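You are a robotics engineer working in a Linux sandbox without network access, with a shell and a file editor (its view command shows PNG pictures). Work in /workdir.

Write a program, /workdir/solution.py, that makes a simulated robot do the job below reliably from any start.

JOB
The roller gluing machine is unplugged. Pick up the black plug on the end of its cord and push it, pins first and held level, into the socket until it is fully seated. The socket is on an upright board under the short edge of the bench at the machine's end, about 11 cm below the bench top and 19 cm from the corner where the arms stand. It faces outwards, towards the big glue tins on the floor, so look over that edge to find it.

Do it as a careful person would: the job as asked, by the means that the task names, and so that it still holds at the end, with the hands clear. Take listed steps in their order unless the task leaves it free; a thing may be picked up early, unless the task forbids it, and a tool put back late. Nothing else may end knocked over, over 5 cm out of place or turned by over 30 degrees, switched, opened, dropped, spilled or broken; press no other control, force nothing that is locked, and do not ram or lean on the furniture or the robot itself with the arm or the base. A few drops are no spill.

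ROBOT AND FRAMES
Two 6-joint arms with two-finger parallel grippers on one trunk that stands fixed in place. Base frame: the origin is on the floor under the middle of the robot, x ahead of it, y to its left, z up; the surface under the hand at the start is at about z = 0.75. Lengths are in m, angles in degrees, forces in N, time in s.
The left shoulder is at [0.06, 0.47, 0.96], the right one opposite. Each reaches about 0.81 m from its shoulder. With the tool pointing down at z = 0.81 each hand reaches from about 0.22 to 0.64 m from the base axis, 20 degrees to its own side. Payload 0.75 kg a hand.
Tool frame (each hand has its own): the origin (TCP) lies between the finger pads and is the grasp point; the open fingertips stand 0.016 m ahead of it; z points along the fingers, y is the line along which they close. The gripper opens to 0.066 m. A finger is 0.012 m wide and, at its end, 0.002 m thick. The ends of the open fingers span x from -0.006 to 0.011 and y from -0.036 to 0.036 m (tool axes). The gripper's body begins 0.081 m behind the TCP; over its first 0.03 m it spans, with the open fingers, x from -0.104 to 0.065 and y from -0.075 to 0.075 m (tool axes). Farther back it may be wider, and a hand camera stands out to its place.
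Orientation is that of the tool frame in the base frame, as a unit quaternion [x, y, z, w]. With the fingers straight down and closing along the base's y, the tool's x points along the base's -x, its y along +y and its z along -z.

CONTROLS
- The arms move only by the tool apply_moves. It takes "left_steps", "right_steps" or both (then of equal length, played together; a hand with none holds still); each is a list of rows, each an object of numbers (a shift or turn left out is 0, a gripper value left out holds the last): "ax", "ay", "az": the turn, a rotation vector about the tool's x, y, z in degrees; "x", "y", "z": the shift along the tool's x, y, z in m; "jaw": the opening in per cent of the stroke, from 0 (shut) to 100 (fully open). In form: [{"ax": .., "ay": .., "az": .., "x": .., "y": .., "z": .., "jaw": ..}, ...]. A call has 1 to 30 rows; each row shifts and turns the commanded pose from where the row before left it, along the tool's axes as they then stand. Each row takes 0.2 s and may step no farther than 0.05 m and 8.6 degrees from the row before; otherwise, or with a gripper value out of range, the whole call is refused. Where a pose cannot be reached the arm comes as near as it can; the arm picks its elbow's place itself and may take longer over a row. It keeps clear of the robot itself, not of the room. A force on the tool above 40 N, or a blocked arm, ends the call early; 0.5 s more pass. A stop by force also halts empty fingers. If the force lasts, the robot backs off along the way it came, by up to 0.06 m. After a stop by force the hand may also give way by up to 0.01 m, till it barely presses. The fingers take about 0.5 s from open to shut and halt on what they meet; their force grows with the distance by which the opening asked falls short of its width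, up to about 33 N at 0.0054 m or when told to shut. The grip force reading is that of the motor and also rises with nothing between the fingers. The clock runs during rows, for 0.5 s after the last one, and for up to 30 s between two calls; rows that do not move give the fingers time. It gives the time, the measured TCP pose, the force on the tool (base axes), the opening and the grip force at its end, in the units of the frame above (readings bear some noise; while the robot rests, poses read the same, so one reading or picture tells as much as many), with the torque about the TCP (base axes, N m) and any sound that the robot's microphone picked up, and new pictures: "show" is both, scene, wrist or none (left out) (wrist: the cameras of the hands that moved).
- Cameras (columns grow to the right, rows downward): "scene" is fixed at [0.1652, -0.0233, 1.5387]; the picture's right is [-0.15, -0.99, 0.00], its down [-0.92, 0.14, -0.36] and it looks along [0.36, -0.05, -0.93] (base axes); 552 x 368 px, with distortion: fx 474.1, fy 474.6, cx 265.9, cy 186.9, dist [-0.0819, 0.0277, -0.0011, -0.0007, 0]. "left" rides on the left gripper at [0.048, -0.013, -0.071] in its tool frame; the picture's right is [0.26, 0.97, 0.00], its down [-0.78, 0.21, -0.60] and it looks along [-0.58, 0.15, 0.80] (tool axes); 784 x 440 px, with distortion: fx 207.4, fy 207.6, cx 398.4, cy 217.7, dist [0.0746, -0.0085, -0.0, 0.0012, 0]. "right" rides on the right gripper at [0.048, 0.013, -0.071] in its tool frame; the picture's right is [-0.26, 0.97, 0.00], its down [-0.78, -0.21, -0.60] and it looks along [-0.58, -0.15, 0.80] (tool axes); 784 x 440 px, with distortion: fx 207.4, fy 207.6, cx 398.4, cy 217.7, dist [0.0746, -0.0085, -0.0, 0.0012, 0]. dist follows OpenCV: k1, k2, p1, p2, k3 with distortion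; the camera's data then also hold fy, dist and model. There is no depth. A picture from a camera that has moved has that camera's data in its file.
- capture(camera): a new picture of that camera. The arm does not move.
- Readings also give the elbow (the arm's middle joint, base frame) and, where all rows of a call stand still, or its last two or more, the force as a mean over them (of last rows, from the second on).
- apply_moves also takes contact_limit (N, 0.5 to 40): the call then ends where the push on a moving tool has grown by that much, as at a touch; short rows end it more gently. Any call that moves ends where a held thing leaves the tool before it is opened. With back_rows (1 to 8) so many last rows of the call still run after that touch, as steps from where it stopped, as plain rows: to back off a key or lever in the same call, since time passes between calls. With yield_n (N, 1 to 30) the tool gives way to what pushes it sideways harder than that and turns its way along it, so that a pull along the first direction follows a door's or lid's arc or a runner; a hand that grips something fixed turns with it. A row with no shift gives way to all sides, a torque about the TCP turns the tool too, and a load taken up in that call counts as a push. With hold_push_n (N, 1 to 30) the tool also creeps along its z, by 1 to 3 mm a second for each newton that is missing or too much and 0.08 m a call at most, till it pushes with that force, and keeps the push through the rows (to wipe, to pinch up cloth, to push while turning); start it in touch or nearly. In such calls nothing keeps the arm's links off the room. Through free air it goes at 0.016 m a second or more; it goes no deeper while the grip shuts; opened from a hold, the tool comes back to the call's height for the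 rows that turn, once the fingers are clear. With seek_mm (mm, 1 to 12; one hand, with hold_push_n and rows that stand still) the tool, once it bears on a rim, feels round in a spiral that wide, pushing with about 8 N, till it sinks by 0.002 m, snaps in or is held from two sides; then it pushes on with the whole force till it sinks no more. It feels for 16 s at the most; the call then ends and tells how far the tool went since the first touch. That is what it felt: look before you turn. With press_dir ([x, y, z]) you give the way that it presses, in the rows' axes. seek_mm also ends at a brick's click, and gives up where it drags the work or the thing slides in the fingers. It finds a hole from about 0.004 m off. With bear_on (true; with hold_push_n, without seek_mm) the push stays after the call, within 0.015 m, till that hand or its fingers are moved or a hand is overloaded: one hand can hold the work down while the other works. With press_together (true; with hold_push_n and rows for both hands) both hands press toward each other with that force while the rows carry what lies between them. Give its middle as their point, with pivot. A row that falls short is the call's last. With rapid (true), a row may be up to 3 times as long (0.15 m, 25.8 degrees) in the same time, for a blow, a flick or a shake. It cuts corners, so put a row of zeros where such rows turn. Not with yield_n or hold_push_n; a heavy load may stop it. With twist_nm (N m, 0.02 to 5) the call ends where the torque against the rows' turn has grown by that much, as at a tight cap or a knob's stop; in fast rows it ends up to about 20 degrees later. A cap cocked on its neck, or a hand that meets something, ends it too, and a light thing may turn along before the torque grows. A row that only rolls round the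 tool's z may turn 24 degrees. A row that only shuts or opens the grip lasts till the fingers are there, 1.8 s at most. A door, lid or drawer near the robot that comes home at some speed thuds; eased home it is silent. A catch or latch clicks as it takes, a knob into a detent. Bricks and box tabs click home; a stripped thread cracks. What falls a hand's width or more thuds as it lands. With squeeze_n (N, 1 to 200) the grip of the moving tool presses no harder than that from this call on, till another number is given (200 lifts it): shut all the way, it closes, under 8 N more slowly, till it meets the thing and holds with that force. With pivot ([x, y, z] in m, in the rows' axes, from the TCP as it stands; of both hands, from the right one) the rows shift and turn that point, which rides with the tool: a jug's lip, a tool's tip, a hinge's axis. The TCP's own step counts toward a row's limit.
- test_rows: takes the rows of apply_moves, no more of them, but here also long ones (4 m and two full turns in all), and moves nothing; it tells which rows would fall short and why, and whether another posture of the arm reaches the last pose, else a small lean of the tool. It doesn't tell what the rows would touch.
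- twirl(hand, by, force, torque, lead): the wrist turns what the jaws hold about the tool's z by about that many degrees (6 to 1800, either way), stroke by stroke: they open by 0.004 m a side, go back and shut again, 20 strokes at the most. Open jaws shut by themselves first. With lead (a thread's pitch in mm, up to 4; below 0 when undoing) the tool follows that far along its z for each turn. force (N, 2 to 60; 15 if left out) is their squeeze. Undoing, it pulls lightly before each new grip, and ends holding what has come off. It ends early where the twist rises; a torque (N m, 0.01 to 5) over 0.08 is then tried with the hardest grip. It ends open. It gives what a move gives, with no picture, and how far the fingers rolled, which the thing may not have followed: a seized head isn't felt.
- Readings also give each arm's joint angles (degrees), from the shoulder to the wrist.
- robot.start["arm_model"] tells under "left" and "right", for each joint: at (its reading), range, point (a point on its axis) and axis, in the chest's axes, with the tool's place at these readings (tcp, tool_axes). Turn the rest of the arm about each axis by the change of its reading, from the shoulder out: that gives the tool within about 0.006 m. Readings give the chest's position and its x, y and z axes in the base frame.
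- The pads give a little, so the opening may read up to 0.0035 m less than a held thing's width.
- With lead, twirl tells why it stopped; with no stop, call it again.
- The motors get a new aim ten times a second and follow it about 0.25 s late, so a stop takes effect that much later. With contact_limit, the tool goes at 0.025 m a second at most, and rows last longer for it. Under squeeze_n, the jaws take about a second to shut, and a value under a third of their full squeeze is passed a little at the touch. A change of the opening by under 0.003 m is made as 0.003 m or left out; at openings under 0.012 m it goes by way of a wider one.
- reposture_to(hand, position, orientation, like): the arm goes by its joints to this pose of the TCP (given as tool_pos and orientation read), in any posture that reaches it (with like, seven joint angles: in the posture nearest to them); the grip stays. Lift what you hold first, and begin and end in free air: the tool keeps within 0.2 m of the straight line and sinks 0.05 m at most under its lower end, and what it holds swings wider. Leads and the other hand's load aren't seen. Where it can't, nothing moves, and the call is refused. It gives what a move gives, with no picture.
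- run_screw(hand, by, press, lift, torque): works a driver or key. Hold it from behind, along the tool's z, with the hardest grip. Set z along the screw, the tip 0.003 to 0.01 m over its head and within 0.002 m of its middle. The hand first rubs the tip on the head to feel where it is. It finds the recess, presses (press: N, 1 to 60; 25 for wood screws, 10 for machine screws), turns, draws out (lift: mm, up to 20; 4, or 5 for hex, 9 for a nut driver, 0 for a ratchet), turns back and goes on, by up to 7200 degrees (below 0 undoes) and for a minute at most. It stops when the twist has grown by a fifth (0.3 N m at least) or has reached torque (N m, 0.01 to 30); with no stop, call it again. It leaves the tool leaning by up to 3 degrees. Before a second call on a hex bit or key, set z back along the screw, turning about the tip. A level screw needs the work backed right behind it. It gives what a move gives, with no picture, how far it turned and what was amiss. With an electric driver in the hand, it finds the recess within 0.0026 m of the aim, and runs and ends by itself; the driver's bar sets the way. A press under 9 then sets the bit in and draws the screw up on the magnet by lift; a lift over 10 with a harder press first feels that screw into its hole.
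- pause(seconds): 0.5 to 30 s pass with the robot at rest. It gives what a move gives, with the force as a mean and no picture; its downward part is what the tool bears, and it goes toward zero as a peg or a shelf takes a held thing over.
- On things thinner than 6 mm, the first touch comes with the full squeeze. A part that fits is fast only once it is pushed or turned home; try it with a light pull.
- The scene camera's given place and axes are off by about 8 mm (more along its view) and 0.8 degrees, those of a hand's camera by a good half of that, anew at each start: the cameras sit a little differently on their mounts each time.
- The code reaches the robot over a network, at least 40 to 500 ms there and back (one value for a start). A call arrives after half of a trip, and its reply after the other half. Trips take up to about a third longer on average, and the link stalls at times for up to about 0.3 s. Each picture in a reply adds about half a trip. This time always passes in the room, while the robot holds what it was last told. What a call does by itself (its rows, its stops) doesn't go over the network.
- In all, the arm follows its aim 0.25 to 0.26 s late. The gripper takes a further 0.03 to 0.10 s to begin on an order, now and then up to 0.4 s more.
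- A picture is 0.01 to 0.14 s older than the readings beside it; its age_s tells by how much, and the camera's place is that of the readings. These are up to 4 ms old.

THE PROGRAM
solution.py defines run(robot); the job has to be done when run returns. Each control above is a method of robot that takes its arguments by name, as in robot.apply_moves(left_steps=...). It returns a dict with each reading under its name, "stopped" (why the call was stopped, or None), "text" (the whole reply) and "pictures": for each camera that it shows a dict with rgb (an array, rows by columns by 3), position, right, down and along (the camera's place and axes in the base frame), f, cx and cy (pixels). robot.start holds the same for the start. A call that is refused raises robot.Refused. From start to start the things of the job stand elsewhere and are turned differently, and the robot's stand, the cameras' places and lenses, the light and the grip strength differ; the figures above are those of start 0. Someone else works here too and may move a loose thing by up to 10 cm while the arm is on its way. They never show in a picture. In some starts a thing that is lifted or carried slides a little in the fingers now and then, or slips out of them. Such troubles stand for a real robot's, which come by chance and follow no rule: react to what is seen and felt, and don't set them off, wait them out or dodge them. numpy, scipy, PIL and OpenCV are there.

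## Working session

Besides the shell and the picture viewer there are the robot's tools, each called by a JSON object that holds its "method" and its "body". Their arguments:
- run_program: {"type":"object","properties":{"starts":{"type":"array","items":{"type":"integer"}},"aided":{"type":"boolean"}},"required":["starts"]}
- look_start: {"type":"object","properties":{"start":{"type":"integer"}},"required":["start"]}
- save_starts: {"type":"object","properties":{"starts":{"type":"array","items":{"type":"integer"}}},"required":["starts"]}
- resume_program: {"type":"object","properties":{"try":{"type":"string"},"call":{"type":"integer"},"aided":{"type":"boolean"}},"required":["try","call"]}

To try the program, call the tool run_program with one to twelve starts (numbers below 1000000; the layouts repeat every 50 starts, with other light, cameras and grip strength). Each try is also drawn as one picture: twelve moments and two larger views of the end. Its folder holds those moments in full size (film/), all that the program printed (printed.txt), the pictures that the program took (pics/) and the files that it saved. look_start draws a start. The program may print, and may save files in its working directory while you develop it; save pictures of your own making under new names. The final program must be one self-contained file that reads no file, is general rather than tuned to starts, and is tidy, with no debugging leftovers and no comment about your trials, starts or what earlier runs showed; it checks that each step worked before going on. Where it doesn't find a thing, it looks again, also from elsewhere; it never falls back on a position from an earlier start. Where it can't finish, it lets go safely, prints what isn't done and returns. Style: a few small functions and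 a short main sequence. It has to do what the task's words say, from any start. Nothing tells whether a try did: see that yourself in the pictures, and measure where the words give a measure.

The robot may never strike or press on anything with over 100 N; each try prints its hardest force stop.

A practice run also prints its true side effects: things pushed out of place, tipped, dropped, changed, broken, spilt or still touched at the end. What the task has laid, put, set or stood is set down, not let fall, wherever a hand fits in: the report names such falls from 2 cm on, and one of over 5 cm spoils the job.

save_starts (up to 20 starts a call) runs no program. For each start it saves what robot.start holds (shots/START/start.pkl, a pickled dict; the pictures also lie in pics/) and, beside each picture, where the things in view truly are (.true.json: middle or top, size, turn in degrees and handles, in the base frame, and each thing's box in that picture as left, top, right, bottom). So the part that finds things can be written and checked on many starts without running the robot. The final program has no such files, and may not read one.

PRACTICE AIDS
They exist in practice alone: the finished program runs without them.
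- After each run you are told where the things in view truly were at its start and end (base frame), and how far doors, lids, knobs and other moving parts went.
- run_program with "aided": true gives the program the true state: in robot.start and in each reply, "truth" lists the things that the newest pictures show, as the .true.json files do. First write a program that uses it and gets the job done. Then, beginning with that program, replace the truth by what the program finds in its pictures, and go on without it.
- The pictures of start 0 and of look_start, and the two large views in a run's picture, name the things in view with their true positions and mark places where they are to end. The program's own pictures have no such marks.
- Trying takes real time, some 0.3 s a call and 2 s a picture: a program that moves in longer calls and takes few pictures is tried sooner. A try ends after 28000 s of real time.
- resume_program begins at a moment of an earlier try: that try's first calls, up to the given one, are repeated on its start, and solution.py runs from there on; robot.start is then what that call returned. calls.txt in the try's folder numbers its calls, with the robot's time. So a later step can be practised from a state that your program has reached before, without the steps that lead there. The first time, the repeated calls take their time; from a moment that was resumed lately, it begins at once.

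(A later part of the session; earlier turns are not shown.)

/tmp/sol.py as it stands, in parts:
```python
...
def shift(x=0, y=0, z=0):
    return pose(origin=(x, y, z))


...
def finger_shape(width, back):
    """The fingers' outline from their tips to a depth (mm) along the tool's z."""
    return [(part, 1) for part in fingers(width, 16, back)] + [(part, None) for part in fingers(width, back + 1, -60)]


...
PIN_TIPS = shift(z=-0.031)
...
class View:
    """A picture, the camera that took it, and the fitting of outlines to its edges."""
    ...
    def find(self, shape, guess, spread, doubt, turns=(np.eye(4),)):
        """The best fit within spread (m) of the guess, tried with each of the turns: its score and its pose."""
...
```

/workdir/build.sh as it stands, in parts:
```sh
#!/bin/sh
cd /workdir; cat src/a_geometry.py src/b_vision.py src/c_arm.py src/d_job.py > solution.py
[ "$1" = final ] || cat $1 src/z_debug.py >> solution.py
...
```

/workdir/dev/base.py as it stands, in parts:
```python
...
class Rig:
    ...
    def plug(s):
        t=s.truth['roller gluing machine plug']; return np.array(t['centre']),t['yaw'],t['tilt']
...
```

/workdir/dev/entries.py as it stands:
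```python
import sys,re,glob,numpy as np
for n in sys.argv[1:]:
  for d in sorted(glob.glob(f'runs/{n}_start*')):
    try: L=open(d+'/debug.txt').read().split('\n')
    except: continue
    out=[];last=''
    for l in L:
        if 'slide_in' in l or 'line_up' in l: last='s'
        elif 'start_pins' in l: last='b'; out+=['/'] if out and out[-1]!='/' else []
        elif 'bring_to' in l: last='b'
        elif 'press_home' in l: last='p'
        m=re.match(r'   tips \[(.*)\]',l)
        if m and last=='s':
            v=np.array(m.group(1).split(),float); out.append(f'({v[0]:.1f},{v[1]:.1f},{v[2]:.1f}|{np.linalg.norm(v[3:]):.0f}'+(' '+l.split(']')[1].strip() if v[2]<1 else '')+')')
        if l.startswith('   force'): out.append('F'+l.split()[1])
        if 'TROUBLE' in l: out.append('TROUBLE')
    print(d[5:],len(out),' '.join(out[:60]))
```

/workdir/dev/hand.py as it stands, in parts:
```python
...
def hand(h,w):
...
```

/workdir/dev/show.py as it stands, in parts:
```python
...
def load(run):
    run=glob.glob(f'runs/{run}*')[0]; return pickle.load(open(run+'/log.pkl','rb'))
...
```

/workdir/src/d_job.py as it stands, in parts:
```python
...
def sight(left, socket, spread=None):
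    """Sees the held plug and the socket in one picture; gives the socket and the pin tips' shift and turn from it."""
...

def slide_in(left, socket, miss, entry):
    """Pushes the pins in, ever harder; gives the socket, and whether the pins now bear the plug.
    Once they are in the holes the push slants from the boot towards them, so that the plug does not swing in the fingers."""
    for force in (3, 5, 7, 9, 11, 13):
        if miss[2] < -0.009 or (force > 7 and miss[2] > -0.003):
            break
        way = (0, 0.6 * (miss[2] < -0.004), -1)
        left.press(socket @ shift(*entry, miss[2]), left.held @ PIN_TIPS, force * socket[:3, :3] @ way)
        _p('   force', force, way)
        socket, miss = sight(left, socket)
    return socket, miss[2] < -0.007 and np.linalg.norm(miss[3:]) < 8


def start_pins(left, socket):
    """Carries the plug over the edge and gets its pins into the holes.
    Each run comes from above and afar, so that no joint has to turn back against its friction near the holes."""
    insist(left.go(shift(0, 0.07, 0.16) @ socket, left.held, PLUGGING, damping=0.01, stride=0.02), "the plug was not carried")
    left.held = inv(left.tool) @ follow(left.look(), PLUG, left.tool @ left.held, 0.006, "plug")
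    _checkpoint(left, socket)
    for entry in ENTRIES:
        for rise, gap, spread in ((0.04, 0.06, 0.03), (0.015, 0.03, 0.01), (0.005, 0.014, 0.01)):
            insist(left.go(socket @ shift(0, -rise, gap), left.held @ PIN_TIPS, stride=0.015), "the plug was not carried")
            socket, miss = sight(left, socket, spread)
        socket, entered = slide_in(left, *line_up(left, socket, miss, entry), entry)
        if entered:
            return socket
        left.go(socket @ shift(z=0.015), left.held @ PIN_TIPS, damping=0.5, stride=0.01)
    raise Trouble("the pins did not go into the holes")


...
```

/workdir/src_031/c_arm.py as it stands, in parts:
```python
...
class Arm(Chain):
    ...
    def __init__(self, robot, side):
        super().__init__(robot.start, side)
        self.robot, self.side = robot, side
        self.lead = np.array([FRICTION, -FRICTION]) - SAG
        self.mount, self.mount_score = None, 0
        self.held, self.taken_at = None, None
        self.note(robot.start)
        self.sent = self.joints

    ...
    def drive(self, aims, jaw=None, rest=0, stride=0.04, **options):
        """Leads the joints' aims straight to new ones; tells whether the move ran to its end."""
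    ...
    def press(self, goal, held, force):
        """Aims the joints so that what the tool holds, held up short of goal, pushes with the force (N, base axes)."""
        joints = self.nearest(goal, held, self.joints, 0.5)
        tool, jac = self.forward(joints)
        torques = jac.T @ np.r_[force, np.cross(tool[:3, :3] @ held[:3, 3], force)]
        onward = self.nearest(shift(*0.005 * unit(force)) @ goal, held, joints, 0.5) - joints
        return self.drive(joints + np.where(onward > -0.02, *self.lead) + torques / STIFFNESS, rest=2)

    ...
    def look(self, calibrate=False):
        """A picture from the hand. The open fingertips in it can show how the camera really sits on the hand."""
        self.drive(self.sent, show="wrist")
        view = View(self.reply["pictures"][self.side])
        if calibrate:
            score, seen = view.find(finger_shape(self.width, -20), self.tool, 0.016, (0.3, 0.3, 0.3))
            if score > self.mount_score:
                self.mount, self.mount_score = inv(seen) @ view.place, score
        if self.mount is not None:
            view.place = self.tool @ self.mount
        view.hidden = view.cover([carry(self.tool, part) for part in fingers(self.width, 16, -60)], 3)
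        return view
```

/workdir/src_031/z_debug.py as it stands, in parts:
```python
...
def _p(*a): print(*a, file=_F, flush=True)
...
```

```bash
cd /workdir && python - <<'EOF'
p='src/c_arm.py'; s=open(p).read()
s=s.replace('''        self.mount, self.mount_score = None, 0
''','''        self.mount, self.mount_score, self.brightest = None, 0, robot.start["pictures"][side]["rgb"]
''')
s=s.replace('''        """A picture from the hand. The open fingertips in it can show how the camera really sits on the hand."""
        self.drive(self.sent, show="wrist")
        view = View(self.reply["pictures"][self.side])
        if calibrate:
            score, seen = view.find(finger_shape(self.width, -20), self.tool, 0.016, (0.3, 0.3, 0.3))
''','''        """A picture from the hand. The open fingertips show how the camera really sits on the hand;
        each pixel's brightest value over all such pictures sets them off against a light ground."""
        self.drive(self.sent, show="wrist")
        picture = self.reply["pictures"][self.side]
        view = View(picture)
        if calibrate:
            self.brightest = np.maximum(self.brightest, picture["rgb"])
            tips = View({**picture, "rgb": self.brightest})
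            score, seen = tips.find(finger_shape(self.width, -20), self.tool, 0.018, (0.3, 0.3, 0.3))
''')
open(p,'w').write(s)
p='src/d_job.py'; s=open(p).read()
a=s.index('def slide_in('); b=s.index('def start_pins(')
s=s[:a]+'''def urge(left, socket, gap, entry, force):
    """Pushes the pins in, or draws them out, and gives a new sight. Once they are in the holes, the force slants
    along the line from the boot to them, so that the plug neither swings in the fingers nor jams."""
    way = (0, 0.6 * (gap < -0.004), -1)
    left.press(socket @ shift(*entry, gap), left.held @ PIN_TIPS, force * socket[:3, :3] @ way)
    _p('   force', force)
    return sight(left, socket)


def slide_in(left, socket, miss, entry):
    """Pushes ever harder, and draws back if that fails; gives the socket, and whether the pins now bear the plug."""
    for force in (3, 5, 7, 9, 11, 13, 15, 18):
        if miss[2] > -0.009 and (force <= 7 or miss[2] < -0.003):
            socket, miss = urge(left, socket, miss[2], entry, force)
    for force in (-3, -6, -9, -12) if miss[2] > -0.0065 else ():
        if miss[2] < -0.003:
            socket, miss = urge(left, socket, miss[2], entry, force)
    return socket, miss[2] < -0.004


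'''+s[b:]
open(p,'w').write(s)
EOF
./build.sh; python - <<'EOF'
import pickle
print({round(pickle.load(open(f'/workdir/shots/{n}/start.pkl','rb'))[s+'_width'],3) for n in range(30) for s in ('left','right')})
EOF
```

```text
{0.066}
```

{"method": "run_program", "body": {"starts": [9,29,1,4,5,10,13,28], "aided": true}}

```text
start 9: the program ran to its end; ended at 118 s after 86 calls; force stops 0; side effects: none; picture: runs/033_start9/film.png
truly, at the start (base frame, m): roller gluing machine plug middle [0.523, -0.135, 0.771], turned -85.0 degrees; socket middle [0.53, -0.052, 0.64], turned -180.0 degrees; wooden mallet middle [0.795, -0.366, 0.804], turned 151.0 degrees
truly, at the end (base frame, m): roller gluing machine plug middle [0.53, -0.038, 0.64], turned 1.0 degrees; socket middle [0.53, -0.052, 0.64], turned -180.0 degrees; roller gluing machine cord middle [0.656, -0.027, 0.687]; white work tray middle [0.665, -0.435, 0.765], turned 90.0 degrees; rubber band tin middle [0.766, -0.244, 0.769], turned 105.0 degrees; wooden mallet middle [0.795, -0.366, 0.804], turned 151.0 degrees; batch card middle [0.652, -0.62, 0.759], turned 99.0 degrees; glued block of batch cards middle [0.648, -0.625, 0.755], turned 92.0 degrees
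The plug is seated in the socket.

start 29: the program ran to its end; ended at 448 s after 280 calls; force stops 0; side effects: none; picture: runs/033_start29/film.png
truly, at the start (base frame, m): roller gluing machine plug middle [0.557, -0.243, 0.771], turned 115.0 degrees; socket middle [0.53, -0.052, 0.64], turned -180.0 degrees; wooden mallet middle [0.794, -0.366, 0.804], turned 151.0 degrees; white work tray middle [0.665, -0.435, 0.765], turned 90.0 degrees; tangle of rubber bands middle [0.759, -0.335, 0.769], turned 105.0 degrees; tangle of rubber bands middle [0.737, -0.254, 0.769], turned 105.0 degrees; batch card middle [0.652, -0.62, 0.759], turned 99.0 degrees; glued block of batch cards middle [0.648, -0.625, 0.755], turned 92.0 degrees; tangle of rubber bands middle [0.715, -0.17, 0.769], turned 105.0 degrees
truly, at the end (base frame, m): roller gluing machine plug middle [0.53, -0.038, 0.64], turned -1.0 degrees; socket middle [0.53, -0.052, 0.64], turned -180.0 degrees; roller gluing machine cord middle [0.746, -0.021, 0.6]; tangle of rubber bands middle [0.715, -0.17, 0.769], turned 105.0 degrees; tangle of rubber bands middle [0.773, -0.155, 0.769], turned 105.0 degrees; white work tray middle [0.665, -0.435, 0.765], turned 90.0 degrees; rubber band tin middle [0.766, -0.245, 0.769], turned 105.0 degrees; wooden mallet middle [0.794, -0.366, 0.804], turned 151.0 degrees; batch card middle [0.652, -0.62, 0.759], turned 99.0 degrees; glued block of batch cards middle [0.648, -0.625, 0.755], turned 92.0 degrees
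Once more: the pins did not go into the holes.
The plug is seated in the socket.

start 1: the program ran to its end; ended at 135 s after 75 calls; force stops 0; side effects: none; picture: runs/033_start1/film.png
truly, at the start (base frame, m): roller gluing machine plug middle [0.493, -0.085, 0.771], turned -123.0 degrees; socket middle [0.48, -0.002, 0.64], turned -180.0 degrees; wooden mallet middle [0.744, -0.316, 0.804], turned 151.0 degrees; white work tray middle [0.615, -0.385, 0.765], turned 90.0 degrees; tangle of rubber bands middle [0.665, -0.12, 0.769], turned 105.0 degrees; tangle of rubber bands middle [0.687, -0.204, 0.769], turned 105.0 degrees; tangle of rubber bands middle [0.709, -0.285, 0.769], turned 105.0 degrees
truly, at the end (base frame, m): roller gluing machine plug middle [0.48, 0.012, 0.64], turned 0.0 degrees; socket middle [0.48, -0.002, 0.64], turned -180.0 degrees; roller gluing machine cord middle [0.641, 0.022, 0.65]; tangle of rubber bands middle [0.665, -0.12, 0.769], turned 105.0 degrees; tangle of rubber bands middle [0.723, -0.105, 0.769], turned 105.0 degrees; white work tray middle [0.615, -0.385, 0.765], turned 90.0 degrees; batch card middle [0.602, -0.57, 0.759], turned 99.0 degrees; glued block of batch cards middle [0.598, -0.575, 0.755], turned 92.0 degrees; wooden mallet middle [0.744, -0.316, 0.804], turned 151.0 degrees; rubber band tin middle [0.716, -0.195, 0.769], turned 105.0 degrees; rubber stamp middle [0.595, -0.7, 0.79], turned 90.0 degrees
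The plug is seated in the socket.

start 4: the program ran to its end; ended at 215 s after 112 calls; force stops 9, the hardest at 40 N; side effects: none; picture: runs/033_start4/film.png
truly, at the start (base frame, m): roller gluing machine plug middle [0.511, -0.056, 0.771], turned -125.0 degrees; socket middle [0.48, 0.048, 0.64], turned -180.0 degrees; wooden mallet middle [0.744, -0.266, 0.804], turned 151.0 degrees; tangle of rubber bands middle [0.665, -0.07, 0.769], turned 105.0 degrees; tangle of rubber bands middle [0.687, -0.154, 0.769], turned 105.0 degrees; white work tray middle [0.615, -0.335, 0.765], turned 90.0 degrees
truly, at the end (base frame, m): roller gluing machine plug middle [0.48, 0.062, 0.64], turned 0.0 degrees; socket middle [0.48, 0.048, 0.64], turned -180.0 degrees; roller gluing machine cord middle [0.653, 0.068, 0.642]; tangle of rubber bands middle [0.665, -0.07, 0.769], turned 105.0 degrees; tangle of rubber bands middle [0.723, -0.055, 0.769], turned 105.0 degrees; batch card middle [0.602, -0.52, 0.759], turned 99.0 degrees; glued block of batch cards middle [0.598, -0.525, 0.755], turned 92.0 degrees; white work tray middle [0.615, -0.335, 0.765], turned 90.0 degrees; rubber stamp middle [0.595, -0.65, 0.79], turned 90.0 degrees; tangle of rubber bands middle [0.687, -0.154, 0.769], turned 105.0 degrees; rubber band tin middle [0.716, -0.145, 0.769], turned 105.0 degrees; tangle of rubber bands middle [0.745, -0.137, 0.769], turned 105.0 degrees; wooden mallet middle [0.744, -0.266, 0.804], turned 151.0 degrees
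Once more: the right hand met something.
The plug is seated in the socket.

start 5: the program ran to its end; ended at 124 s after 88 calls; force stops 0; side effects: none; picture: runs/033_start5/film.png
truly, at the start (base frame, m): roller gluing machine plug middle [0.492, -0.132, 0.771], turned 168.0 degrees; socket middle [0.48, -0.002, 0.64], turned -180.0 degrees; wooden mallet middle [0.744, -0.316, 0.804], turned 151.0 degrees; white work tray middle [0.615, -0.385, 0.765], turned 90.0 degrees; tangle of rubber bands middle [0.687, -0.204, 0.769], turned 105.0 degrees; tangle of rubber bands middle [0.709, -0.285, 0.769], turned 105.0 degrees; tangle of rubber bands middle [0.665, -0.12, 0.769], turned 105.0 degrees; rubber band tin middle [0.716, -0.195, 0.769], turned 105.0 degrees; tangle of rubber bands middle [0.745, -0.187, 0.769], turned 105.0 degrees; glue pot lid middle [0.77, -0.409, 0.834], turned 90.0 degrees; tangle of rubber bands middle [0.767, -0.269, 0.769], turned 105.0 degrees; tangle of rubber bands middle [0.723, -0.105, 0.769], turned 105.0 degrees; batch card middle [0.602, -0.57, 0.759], turned 99.0 degrees; glued block of batch cards middle [0.598, -0.575, 0.755], turned 92.0 degrees; yellow glue pot middle [0.77, -0.409, 0.793], turned 90.0 degrees; yellow pull ring middle [0.721, -0.459, 0.752], turned 98.0 degrees
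truly, at the end (base frame, m): roller gluing machine plug middle [0.48, 0.013, 0.64], turned 0.0 degrees; socket middle [0.48, -0.002, 0.64], turned -180.0 degrees; tangle of rubber bands middle [0.665, -0.12, 0.769], turned 105.0 degrees; roller gluing machine cord middle [0.701, -0.005, 0.576]; tangle of rubber bands middle [0.723, -0.105, 0.769], turned 105.0 degrees; white work tray middle [0.615, -0.385, 0.765], turned 90.0 degrees; batch card middle [0.602, -0.57, 0.759], turned 99.0 degrees; glued block of batch cards middle [0.598, -0.575, 0.755], turned 92.0 degrees; wooden mallet middle [0.744, -0.316, 0.804], turned 151.0 degrees; rubber band tin middle [0.716, -0.195, 0.769], turned 105.0 degrees; rubber stamp middle [0.595, -0.7, 0.79], turned 90.0 degrees
The plug is seated in the socket.

start 10: the program ran to its end; ended at 169 s after 93 calls; force stops 0; side effects: none; picture: runs/033_start10/film.png
truly, at the start (base frame, m): roller gluing machine plug middle [0.326, -0.178, 0.769], turned 14.0 degrees; socket middle [0.43, -0.052, 0.64], turned -180.0 degrees; wooden mallet middle [0.694, -0.366, 0.804], turned 151.0 degrees; white work tray middle [0.565, -0.435, 0.765], turned 90.0 degrees; tangle of rubber bands middle [0.637, -0.254, 0.769], turned 105.0 degrees; tangle of rubber bands middle [0.615, -0.17, 0.769], turned 105.0 degrees; tangle of rubber bands middle [0.659, -0.335, 0.769], turned 105.0 degrees; rubber band tin middle [0.666, -0.245, 0.769], turned 105.0 degrees; glue pot lid middle [0.72, -0.459, 0.834], turned 90.0 degrees; tangle of rubber bands middle [0.695, -0.237, 0.769], turned 105.0 degrees; tangle of rubber bands middle [0.673, -0.155, 0.769], turned 105.0 degrees; tangle of rubber bands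 middle [0.717, -0.319, 0.769], turned 105.0 degrees
truly, at the end (base frame, m): roller gluing machine plug middle [0.43, -0.038, 0.64], turned 0.0 degrees; socket middle [0.43, -0.052, 0.64], turned -180.0 degrees; roller gluing machine cord middle [0.644, -0.047, 0.568]; tangle of rubber bands middle [0.615, -0.17, 0.769], turned 105.0 degrees; white work tray middle [0.565, -0.435, 0.765], turned 90.0 degrees; tangle of rubber bands middle [0.673, -0.155, 0.769], turned 105.0 degrees; wooden mallet middle [0.694, -0.366, 0.804], turned 151.0 degrees; batch card middle [0.552, -0.62, 0.759], turned 99.0 degrees; glued block of batch cards middle [0.548, -0.625, 0.755], turned 92.0 degrees; tangle of rubber bands middle [0.637, -0.254, 0.769], turned 105.0 degrees; rubber band tin middle [0.666, -0.245, 0.769], turned 105.0 degrees; tangle of rubber bands middle [0.659, -0.335, 0.769], turned 105.0 degrees; glue pot lid middle [0.72, -0.459, 0.834], turned 90.0 degrees; yellow pull ring middle [0.671, -0.509, 0.752], turned 98.0 degrees; tangle of rubber bands middle [0.695, -0.237, 0.769], turned 105.0 degrees; yellow glue pot middle [0.72, -0.459, 0.793], turned 90.0 degrees
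The plug is seated in the socket.

start 13: the program ran to its end; ended at 107 s after 72 calls; force stops 0; side effects: none; picture: runs/033_start13/film.png
truly, at the start (base frame, m): roller gluing machine plug middle [0.396, -0.082, 0.771], turned -163.0 degrees; socket middle [0.48, 0.048, 0.64], turned -180.0 degrees; wooden mallet middle [0.745, -0.266, 0.804], turned 151.0 degrees; tangle of rubber bands middle [0.665, -0.07, 0.769], turned 105.0 degrees; tangle of rubber bands middle [0.687, -0.153, 0.769], turned 105.0 degrees; white work tray middle [0.615, -0.335, 0.765], turned 90.0 degrees
truly, at the end (base frame, m): roller gluing machine plug middle [0.479, 0.07, 0.64], turned 3.0 degrees; socket middle [0.48, 0.048, 0.64], turned -180.0 degrees; batch card middle [0.602, -0.52, 0.759], turned 99.0 degrees; glued block of batch cards middle [0.598, -0.525, 0.755], turned 92.0 degrees; white work tray middle [0.615, -0.335, 0.765], turned 90.0 degrees; rubber stamp middle [0.595, -0.65, 0.79], turned 90.0 degrees; wooden mallet middle [0.745, -0.266, 0.804], turned 151.0 degrees
The plug is not seated: the plug did not stay in the socket.

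start 28: the program ran to its end; ended at 118 s after 77 calls; force stops 0; side effects: none; picture: runs/033_start28/film.png
truly, at the start (base frame, m): roller gluing machine plug middle [0.326, -0.056, 0.769], turned 26.0 degrees; socket middle [0.43, 0.048, 0.64], turned -180.0 degrees; wooden mallet middle [0.694, -0.266, 0.804], turned 151.0 degrees; tangle of rubber bands middle [0.615, -0.07, 0.769], turned 105.0 degrees; tangle of rubber bands middle [0.637, -0.154, 0.769], turned 105.0 degrees; white work tray middle [0.565, -0.335, 0.765], turned 90.0 degrees; rubber band tin middle [0.666, -0.145, 0.769], turned 105.0 degrees; tangle of rubber bands middle [0.673, -0.055, 0.769], turned 105.0 degrees; roller gluing machine cord middle [0.567, 0.039, 0.678]; tangle of rubber bands middle [0.695, -0.137, 0.769], turned 105.0 degrees
truly, at the end (base frame, m): roller gluing machine plug middle [0.43, 0.062, 0.64], turned 0.0 degrees; socket middle [0.43, 0.048, 0.64], turned -180.0 degrees; tangle of rubber bands middle [0.615, -0.07, 0.769], turned 105.0 degrees; batch card middle [0.552, -0.52, 0.759], turned 99.0 degrees; glued block of batch cards middle [0.548, -0.525, 0.755], turned 92.0 degrees; roller gluing machine cord middle [0.647, 0.04, 0.562]; white work tray middle [0.565, -0.335, 0.765], turned 90.0 degrees; tangle of rubber bands middle [0.673, -0.055, 0.769], turned 105.0 degrees; rubber stamp middle [0.545, -0.65, 0.79], turned 90.0 degrees; wooden mallet middle [0.694, -0.266, 0.804], turned 151.0 degrees; tangle of rubber bands middle [0.637, -0.154, 0.769], turned 105.0 degrees; rubber band tin middle [0.666, -0.145, 0.769], turned 105.0 degrees; yellow pull ring middle [0.671, -0.409, 0.752], turned 98.0 degrees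; glue pot lid middle [0.72, -0.359, 0.834], turned 90.0 degrees; tally sheet middle [0.687, -0.507, 0.764], its own corners [[0.772, -0.577, 0.763], [0.781, -0.45, 0.764], [0.602, -0.437, 0.764], [0.593, -0.565, 0.763]], 100% lying open; tangle of rubber bands middle [0.695, -0.137, 0.769], turned 105.0 degrees
The plug is seated in the socket.
```

```bash
cd /workdir && python dev/entries.py 033 | cut -c1-1500; tail -22 runs/033_start13/debug.txt | cut -c1-220
```

```text
033_start1 13 (-0.5,0.5,7.3|1) (-0.4,1.4,3.6|1) (-0.5,0.2,0.4|0 T0/90) F3 (-1.4,0.5,-1.3|0 T-1/90) F5 (-0.0,0.1,-3.4|5 T-3/89) F7 (-0.1,0.3,-5.1|7 T-5/86) F9 (0.1,0.4,-6.8|4 T-7/88) F11 (0.0,0.5,-9.9|2 T-10/90)
033_start10 18 (0.2,1.4,7.9|1) (-0.2,0.7,4.9|1) (0.4,0.4,2.9|1) (-1.0,1.4,-1.3|1 T-2/90) F3 (-0.7,1.3,-1.7|1 T-2/90) F5 (-0.2,0.6,-3.3|2 T-3/89) F7 (-0.1,0.7,-3.9|7 T-4/85) F9 (-0.4,0.9,-4.3|8 T-4/84) F11 (-0.3,0.9,-4.7|6 T-5/85) F13 (-0.3,0.9,-6.7|4 T-7/87) F15 (1.1,0.9,-9.2|4 T-9/89)
033_start13 12 (-1.5,2.2,9.4|1) (0.5,0.5,4.7|0) (-1.8,1.6,1.7|0) (-0.4,1.5,0.4|0 T1/90) F3 (-1.4,1.9,-0.7|1 T0/90) F5 (-0.5,0.7,-4.8|3 T-5/90) F7 (0.2,0.7,-8.3|3 T-8/90) F9 (0.4,0.8,-11.5|2 T-11/90)
033_start28 18 (-1.6,1.8,9.3|0) (-1.0,1.5,5.2|0) (-1.1,0.3,2.0|0) (0.0,0.7,-0.3|1 T0/91) F3 (-1.3,0.8,-1.5|1 T-1/91) F5 (-0.1,0.7,-3.1|3 T-3/89) F7 (0.0,1.0,-4.5|8 T-4/85) F9 (-0.1,1.3,-5.7|5 T-5/87) F11 (-0.2,1.3,-6.7|3 T-6/90) F13 (-0.0,1.3,-8.6|3 T-8/90) F15 (-0.0,1.5,-9.1|4 T-9/88)
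033_start29 99 (-1.2,1.6,7.7|1) (-0.5,1.6,3.9|1) (-1.7,2.3,0.7|1 T1/90) (0.5,0.4,0.5|1 T0/90) F3 (-1.2,0.3,-1.4|1 T-1/90) F5 (0.1,-0.5,-2.2|1 T-2/89) F7 (0.1,0.1,-2.5|8 T-3/84) / (-1.2,-2.3,7.7|5) (-0.8,-2.1,3.4|6) (0.9,-2.9,1.4|6) (0.5,-3.8,0.2|6 T0/85) (0.3,-2.7,0.1|6 T0/85) (-2.5,1.6,3.2|6) (-0.7,1.0,3.1|6) (1.3,-1.0,2.3|7) (0.4,-2.6,0.2|6 T0/85) (-0.2,-1.2,0.7|6 T1/85) F3 (-1.4,-0.5,-0.7|7 T-1/84) F5 (-0.7,-0.6,-1.2|7 T-1/84) F7 (0.1,-0.6,-1.7|8 T-2/82) / (2.6,-1.1,5.9|8) (0.7,-1.0,1.4|7) (-0.5,-0.7,0.4|7 T1/83) (0.1,1.5,1.9|8) (-1.2,-0.1,-0.7|8 T-1/83) (-0.1,-0.2,1.1|8) (1.7,-0.0,2.3|8) (-2.0,1.2,0.4|8 T0/83) (0.3,-0.2,1.5|7) (-0.2,-0.0,1.0|8) F3 (-1.6,0.0,-0.3|8 T0/83) F5 (-0.8,-0.4,-1.0|8 T-1/83) F7 (-0.6,-0.5,-1.4|8 T-1/82) / (-0.7,-0.4,7.2|8) (-1.7,0.5,3.6|8) (0.1,-2.1,1.3|8) (-1.7,0.7,1.4|9) (-2.1,1.3,1.9|9) (-0.4,-1.3,1.8|8) (-0.4,0.5,2.7|9) (-1.8,-0.7,0.0|9 T0/82) (-0.6,-1.6,1.0|8) (-0.4,-1.4,0.4|9 T0/82) F3 (-0.5,-1.1,-0.4|9 T-1/82) F5 (-0.3,-0.6,-1.0|9 T-1/82) F7
033_start4 14 TROUBLE / (-1.1,2.5,8.0|1) (-1.2,1.1,4.4|1) (-0.6,0.5,2.7|1) (-0.6,0.9,-1.2|1 T-2/90) F3 (-0.3,-0.0,-4.5|1 T-5/90) F5 (-0.2,0.4,-6.4|2 T-7/90) F7 (0.0,0.6,-7.7|3 T-8/89) F9 (-0.1,0.6,-9.2|3 T-10/89)
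033_start5 15 (-0.9,1.1,6.4|1) (-0.6,-0.0,1.5|1) (1.1,1.0,-0.4|1 T-1/90) F3 (-0.2,0.8,-2.3|1 T-3/90) F5 (-0.0,0.7,-4.6|1 T-5/89) F7 (-0.1,0.8,-5.1|1 T-5/89) F9 (-0.3,0.7,-6.1|2 T-6/89) F11 (-0.2,0.7,-7.6|2 T-8/89) F13 (0.1,0.7,-10.3|2 T-10/89)
033_start9 20 (-1.5,2.3,9.3|0) (-1.1,1.8,4.4|0) (-1.1,1.7,1.2|1) (0.0,1.0,-0.8|1 T-2/90) F3 (0.1,0.9,-0.8|1 T-2/90) F5 (0.1,0.8,-1.0|3 T-2/88) F7 (-0.6,0.0,-4.9|4 T-6/87) F9 (-0.2,0.5,-7.7|3 T-8/90) F11 (-0.6,0.5,-7.6|3 T-8/90) F13 (0.2,0.4,-7.6|4 T-8/90) F15 (0.3,0.3,-7.4|4 T-8/90) F18 (0.5,0.2,-7.4|5 T-8/89)
   force 9
   pads 0.77 [ 0.  -0.   0.1  0.2  0.1 -1.3]
c57 t83 #32 fetch_and_start>start_pins>slide_in>urge>sight>plug_in_fingers plug 0.77 at [479.5  83.6 638.5] [-18.5 -89.2 -20.8] d [-0.   0.1  0.1  0.  -1.5 -0. ] (0.1s) T[479.  70. 640.] y3.0 t90
   track 0.81 [ 0.2  0.2 -0.  -0.  -0.  -0. ]
   tips [  0.4   0.8 -11.5   0.4  -2.   -0.1] T-11/90
  c58 press_home>relax left p[478.4  87.2 680.3] q[  35.6   55.9   89.2   92.2   19.9 -118.1] lag[-0.1 -0.9  0.6  2.6 -0.4 -2.7] w9.5 F[-3.9  3.5  0.6] {'rest': 1}
  c59 press_home>grip left p[479.3  86.7 681. ] q[  35.7   55.9   89.2   93.1   19.7 -118.4] lag[-0.1 -0.9  0.6  1.7 -0.2 -2.3] w29.5 F[-0.3  1.7 -0.5] {'jaw': 45, 'rest': 2}
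  c60 press_home>go>reach>lead_to left p[465.6 125.5 698.6] q[  32.5   49.6   98.2   91.3   21.4 -119.6] lag[-0.5 -1.4  0.5  0.6  0.3 -0.8] w29.5 F[  9.8  -8.8 -11.8] {'stride': 0.01}
  c61 press_home>go>reach>lead_to left p[476.3 140.8 661.9] q[  31.9   54.7   95.3   93.1   17.4 -137. ] lag[-0.3  0.8 -0.6  1.1 -0.3 -1.6] w65.5 F[-7.4  5.7 10.4] {'jaw': 100}
c62 t89 #33 press_home>inspect>follow socket 0.57 at [479.3  63.8 638.8] [ 21.9 -89.8  21.8] d [-1.   0.1 -0.4 -0.3 -0.   0.2] (0.1s) 
c62 t89 #34 press_home>inspect>follow socket 0.67 at [477.   61.  638.1] [ 17.2 -86.2   5.8] d [ -3.2   0.7  -3.1   3.2 -11.3   0.9] (0.4s) 
   tips 0.24 [-0.2 -0.1 -6.1 -0.   0.5 -0.7] T-11/91
  c63 clear_hands>go>reach>lead_to left p[476.3 190.7 660.3] q[  26.3   52.6  100.6   92.    19.3 -140.6] lag[-0.4 -1.7  0.4 -0.7  0.   0.5] w65.5 F[  9.8  -5.6 -13. ] {'stride': 0.01}
  c64 clear_hands>go>reach>lead_to left p[477.1 190.4 821.8] q[  25.6   28.1  107.3   56.4   25.7 -102.1] lag[-0.3 -1.6  0.6 -0.2 -0.2  0.1] w65.5 F[10.5 -6.2 -8.7] {'stride': 0.02}
  c65 clear_hands>grip left p[475.7 190.7 821.5] q[  25.5   28.   107.5   56.8   25.9 -102.3] lag[-0.2 -1.5  0.3 -0.7 -0.4  0.3] w29.5 F[12.9 -7.1 -7.9] {'jaw': 45, 'rest': 2}
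  c66 clear_hands>go>reach>lead_to left p[463.8 216.  863.4] q[  22.6   19.5  112.5   54.4   29.5 -101. ] lag[-0.4 -1.6  0.8  0.2 -0.2 -0.7] w29.5 F[12.4 -6.  -7.6] {'stride': 0.015}
  c67 clear_hands>reach>lead_to left p[469.5 213.4 962. ] q[  22.4    7.2  113.2   55.2   29.7 -101.6] lag[-0.3 -1.3  0.  -0.8 -0.4  0.6] w29.5 F[14.3 -5.2 -3.1] 
  c68 clear_hands>reach>lead_to left p[ 331.4  449.8 1003.7] q[  3.5 -16.4 118.2   1.2  76.5   3.2] lag[ 0.2 -1.   0.4 -1.2  0.4  0.8] w29.5 F[11.9 -1.7  1.2] 
  c69 clear_hands>grip right p[ 332.1 -452.2 1009.7] q[  2.9 -16.8 117.4   1.2  77.3   2.7] lag[ 0.9 -0.8  0.5 -1.2 -0.2  1.3] w65.9 F[13.9  2.2  2.6] {'jaw': 100, 'rest': 2}
  c70 clear_hands>go>reach>lead_to right p[ 328.1 -452.5 1059.6] q[  2.3 -20.2 110.9   1.9  84.7   2.4] lag[ 0.4 -0.7 -0.9 -0.7  0.1  0.3] w65.9 F[ 0.7  1.1 -9.7] {'stride': 0.015}
  c71 clear_hands>reach>lead_to right p[ 300.  -453.5 1117.5] q[  1.3 -32.9 110.7   3.1  84.8   1.6] lag[ 1.4 -0.3 -0.7 -1.2  0.   0.8] w65.9 F[ 5.5  1.6 -1.1] 
  c72 clear_hands>reach>lead_to right p[ 329.5 -451.8 1001.4] q[  3.1 -16.3 118.5   1.   76.7   2.9] lag[ 1.   1.1 -0.2 -1.  -0.1  1.1] w65.9 F[ 1.8 -0.8  6.7] 
```

```bash
cd /workdir && grep -n "TROUBLE\|!!\|^grip" runs/033_start4/debug.txt | cut -c1-220; sed -n 8,45p runs/033_start4/debug.txt | grep -v '!!' | cut -c1-220
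```

```text
12:grip [1.7 7.  9.9] [-0.1  0.  -1. ] [38.4 65.6 33.4  8.6 77.  78. ] [ 49.7  49.7  55.7   0.   74.7 124.7] True
21:  !! 13 fetch_and_start>pick_up>go>reach>lead_to>drive stopped in row 2 (right hand): the force on the tool passed its limit at 40 N (the readings are from after the stop); the commanded pose is now the measured one N
23:TROUBLE the right hand met something
31:  !! 21 fetch_and_start>clear_hands>go>reach>lead_to>drive stopped in row 3 (right hand): the force on the tool passed its limit at 40 N (the readings are from after the stop); the commanded pose is now the measured o
34:  !! 23 fetch_and_start>clear_hands>reach>lead_to>drive stopped in row 2 (right hand): the force on the tool passed its limit at 40 N (the readings are from after the stop); the commanded pose is now the measured one 
36:  !! 24 fetch_and_start>clear_hands>reach>lead_to>drive stopped in row 3 (right hand): the force on the tool passed its limit at 40 N (the readings are from after the stop); the commanded pose is now the measured one 
50:grip [1.7 7.  9.9] [-0.1  0.  -1. ] [38.9 64.2 36.   6.7 75.1 80.5] [ 49.7  49.7  55.7   0.   74.7 124.7] True
61:  !! 40 fetch_and_start>pick_up>reach>lead_to>drive stopped in row 2 (right hand): the force on the tool passed its limit at 40 N (the readings are from after the stop); the commanded pose is now the measured one None
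63:  !! 41 fetch_and_start>pick_up>reach>lead_to>drive stopped in row 3 (right hand): the force on the tool passed its limit at 40 N (the readings are from after the stop); the commanded pose is now the measured one None
65:  !! 42 fetch_and_start>pick_up>reach>lead_to>drive stopped in row 4 (right hand): the force on the tool passed its limit at 40 N (the readings are from after the stop); the commanded pose is now the measured one None
67:  !! 43 fetch_and_start>pick_up>reach>lead_to>drive stopped in row 4 (right hand): the force on the tool passed its limit at 40 N (the readings are from after the stop); the commanded pose is now the measured one None
180:  !! 107 press_home>push>press>drive stopped in row 3 (left hand): the force on the tool passed its limit at 40 N (the readings are from after the stop); the commanded pose is now the measured one snap []
  c5 fetch_and_start>find_plug>go>reach>lead_to right p[ 450.9 -113.3  893.2] q[42.  26.4 87.5  1.4 46.1 -3.6] lag[ 0.4  1.4 -0.9 -0.1 -0.7  0.1] w66.0 F[-14.2 -12.1   0.6] {'jaw': 100}
c6 t16 #5 fetch_and_start>find_plug>look tips 0.91 at [ 445.5 -114.1  893.6] [ 44.7   0.2 160.1] d [ 5.1  3.1 -3.1 -0.1  0.2  0.2] (0.3s) 
c6 t16 #6 fetch_and_start>find_plug>plug_on_bench plug 0.77 at [513.6 -62.4 776.6] [-132.5   -5.7   -0.5] d [   5.6    4.2    1.6   -3.5    6.3 -132.3] (0.9s) T[511. -56. 771.] y-125.0 t1
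c6 t16 #7 fetch_and_start>find_plug>plug_on_bench plug 0.77 at [513.5 -62.4 776.7] [-130.9   -7.4   -0.4] d [-2.5 10.9 -0.1 -5.1 -0.6 -6. ] (0.1s) T[511. -56. 771.] y-125.0 t1
grip [1.7 7.  9.9] [-0.1  0.  -1. ] [38.4 65.6 33.4  8.6 77.  78. ] [ 49.7  49.7  55.7   0.   74.7 124.7] True
  c7 fetch_and_start>pick_up>reach>lead_to right p[535.  -54.5 910.5] q[38.5 54.  33.6  8.6 77.  77.8] lag[-0.2  0.5 -0.6 -0.1  0.1  0.2] w66.0 F[-29.5 -23.   -5.7] 
  c8 fetch_and_start>pick_up>go>reach>lead_to right p[520.3 -68.1 833.1] q[38.3 63.6 28.3  8.8 83.7 78.9] lag[ 0.  -0.4  1.3 -0.3 -0.5  0.1] w66.0 F[-30.4 -21.4  -0.8] {'stride': 0.02}
c9 t25 #8 fetch_and_start>pick_up>look tips 0.92 at [518.9 -62.6 836.7] [ -41.8    6.  -172.1] d [ 5.1  3.4 -2.9 -0.1  0.1  0.1] (0.3s) 
c9 t25 #9 fetch_and_start>pick_up>follow plug 0.80 at [511.9 -57.7 782.7] [-129.7   -5.4    0.1] d [-2.5 -5.1  5.4  2.1  0.3  1.2] (0.2s) T[511. -56. 771.] y-125.0 t1
  c10 fetch_and_start>pick_up>go>reach>lead_to right p[519.5 -59.8 820.9] q[39.5 64.2 29.5  7.  80.6 78.8] lag[ 0.3 -2.3  3.6 -0.4 -2.1 -0.4] w66.0 F[16.4 12.9  1.8] {'stride': 0.02}
c11 t28 #10 fetch_and_start>pick_up>look tips 0.92 at [517.4 -54.8 822.4] [ -40.4    7.  -174.4] d [ 5.1  3.2 -2.7 -0.1  0.1  0.2] (0.3s) 
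c11 t28 #11 fetch_and_start>pick_up>follow plug 0.82 at [511.7 -58.6 782.8] [-129.8   -6.4    0.1] d [ 0.8  0.4  0.1 -1.   0.1 -0.2] (0.1s) T[511. -56. 771.] y-125.0 t1
  c12 fetch_and_start>pick_up>go>reach>lead_to right p[519.2 -62.5 794.1] q[39.2 65.3 32.4  7.5 77.  78.2] lag[-0.1 -0.2  1.8  0.1 -0.8 -0.3] w66.0 F[7.5 7.1 4.4] {'stride': 0.015}
  c13 fetch_and_start>pick_up>go>reach>lead_to right p[518.4 -62.9 794.7] q[39.2 65.5 31.9  7.7 77.7 78.2] lag[0. 0. 0. 0. 0. 0.] w66.0 F[-26.6 -20.8  -0.1] {'stride': 0.015}
TROUBLE the right hand met something
  c14 fetch_and_start>clear_hands>go>reach>lead_to left p[458.6 212.4 756.6] q[ 9.3 55.4 95.4 83.1 72.9 64.7] lag[-0.8 -1.3  1.5 -0.5 -0.8 -0.3] w66.0 F[ 15.6  -3.8 -14.6] {'stride': 0.01}
  c15 fetch_and_start>clear_hands>go>reach>lead_to left p[463.  215.9 925. ] q[  8.7  31.1 101.3  78.9  76.6  81.6] lag[-0.2 -1.2  1.1 -0.6 -0.9  0.9] w66.0 F[17.3 -3.4 -7.9] {'stride': 0.02}
  c16 fetch_and_start>clear_hands>grip left p[462.5 215.9 925.5] q[  8.7  31.  101.3  78.8  76.5  81.8] lag[-0.2 -1.   1.  -0.5 -0.9  0.7] w30.0 F[16.1 -4.2 -8. ] {'jaw': 45, 'rest': 2}
  c17 fetch_and_start>clear_hands>go>reach>lead_to left p[469.7 262.5 943.2] q[  2.2  28.6 102.1  76.4  80.8  81.3] lag[-0.5 -1.4  0.7 -1.2 -0.6  0.9] w30.0 F[17.2 -2.4 -6.5] {'stride': 0.015}
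  c18 fetch_and_start>clear_hands>reach>lead_to left p[ 466.1  265.5 1031.7] q[  1.7  16.8 102.1  77.2  81.1  80.2] lag[ 0.  -1.6  0.6 -0.7 -0.9  1. ] w30.0 F[17.7 -2.3 -2.6] 
  c19 fetch_and_start>clear_hands>reach>lead_to left p[ 331.7  451.1 1003.5] q[  2.5 -17.1 119.    2.   75.3   1.9] lag[ 1.6 -0.4 -0.2 -2.   1.   2.1] w30.0 F[15.  -0.6  4.1] 
  c20 fetch_and_start>clear_hands>grip right p[518.4 -62.8 795.1] q[39.1 65.3 32.2  7.8 77.5 78. ] lag[ 0.   0.2 -0.2 -0.1  0.2  0.2] w66.0 F[-26.2 -20.8   0.5] {'jaw': 100, 'rest': 2}
  c21 fetch_and_start>clear_hands>go>reach>lead_to right p[516.1 -67.3 801.2] q[39.  63.9 33.7  7.6 78.2 78.2] lag[0. 0. 0. 0. 0. 0.] w66.0 F[-19.6 -16.7   3.3] {'stride': 0.015}
  c22 fetch_and_start>clear_hands>go>reach>lead_to right p[521.7 -68.  842.3] q[38.5 61.1 31.6  7.8 81.4 77.9] lag[-0.1 -3.1  1.3 -0.   0.2  0.1] w66.0 F[29.5 23.9 -2.3] {'stride': 0.015}
  c23 fetch_and_start>clear_hands>reach>lead_to right p[521.2 -67.9 850.5] q[38.6 60.  32.3  7.7 81.5 78. ] lag[0. 0. 0. 0. 0. 0.] w66.0 F[-29.8 -23.2  -1.9] 
  c24 fetch_and_start>clear_hands>reach>lead_to right p[522.5 -67.3 862.4] q[38.5 58.4 33.2  7.8 81.  77.8] lag[0. 0. 0. 0. 0. 0.] w66.0 F[-11.3  -9.5   1.2] 
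  c25 fetch_and_start>clear_hands>reach>lead_to right p[529.2 -61.8 968.9] q[38.6 49.2 31.8  7.5 81.7 78.1] lag[-0.1 -2.9  0.3  0.2 -0.3 -0.2] w66.0 F[ 3.3  1.8 -6.4] 
  c26 fetch_and_start>clear_hands>reach>lead_to right p[ 331.9 -448.6 1006.2] q[  3.9 -17.1 118.4   0.8  75.8   4. ] lag[ 0.  -1.6  0.4 -0.8  0.3  0. ] w66.0 F[14.1  1.9  5.2] 
  c27 fetch_and_start>find_socket>go>reach>lead_to left p[451.5 163.  749.1] q[15.9 57.4 92.4 86.9 70.4 66.6] lag[-0.4  0.4  0.9  0.1 -1.2 -0. ] w66.0 F[-13.1   5.8   9.4] {'jaw': 100}
c28 t66 #12 fetch_and_start>find_socket>look tips 0.92 at [451.9 156.9 746.8] [  94.5   32.9 -112. ] d [ 0.4  0.   5.8 -0.   0.   0.1] (0.3s) 
c28 t66 #13 fetch_and_start>find_socket>best socket 0.75 at [478.3  61.  632.3] [-55.  -88.5 -54.6] d [-0.1  3.9 -3.3  0.9  0.4 -1.3] (0.1s) 
c28 t66 #14 fetch_and_start>find_socket>best socket 0.76 at [478.3  60.8 632.1] [-51.7 -88.4 -51.3] d [ 0.1 -3.3  4.5  1.   0.4 -1.3] (0.1s) 
c28 t66 #15 fetch_and_start>find_socket>best socket 0.75 at [478.2  61.2 632.5] [-58.5 -88.5 -58.2] d [ -1.1  11.  -10.1   0.8   0.3  -1.3] (0.1s) 
c29 t66 #16 fetch_and_start>find_plug>plug_on_bench plug 0.73 at [503.2 -58.8 775.9] [-121.6   22.     1.1] d [  -1.1    0.3    0.9   14.2  -22.7 -119.6] (0.1s) T[511. -56. 771.] y-125.0 t1
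```

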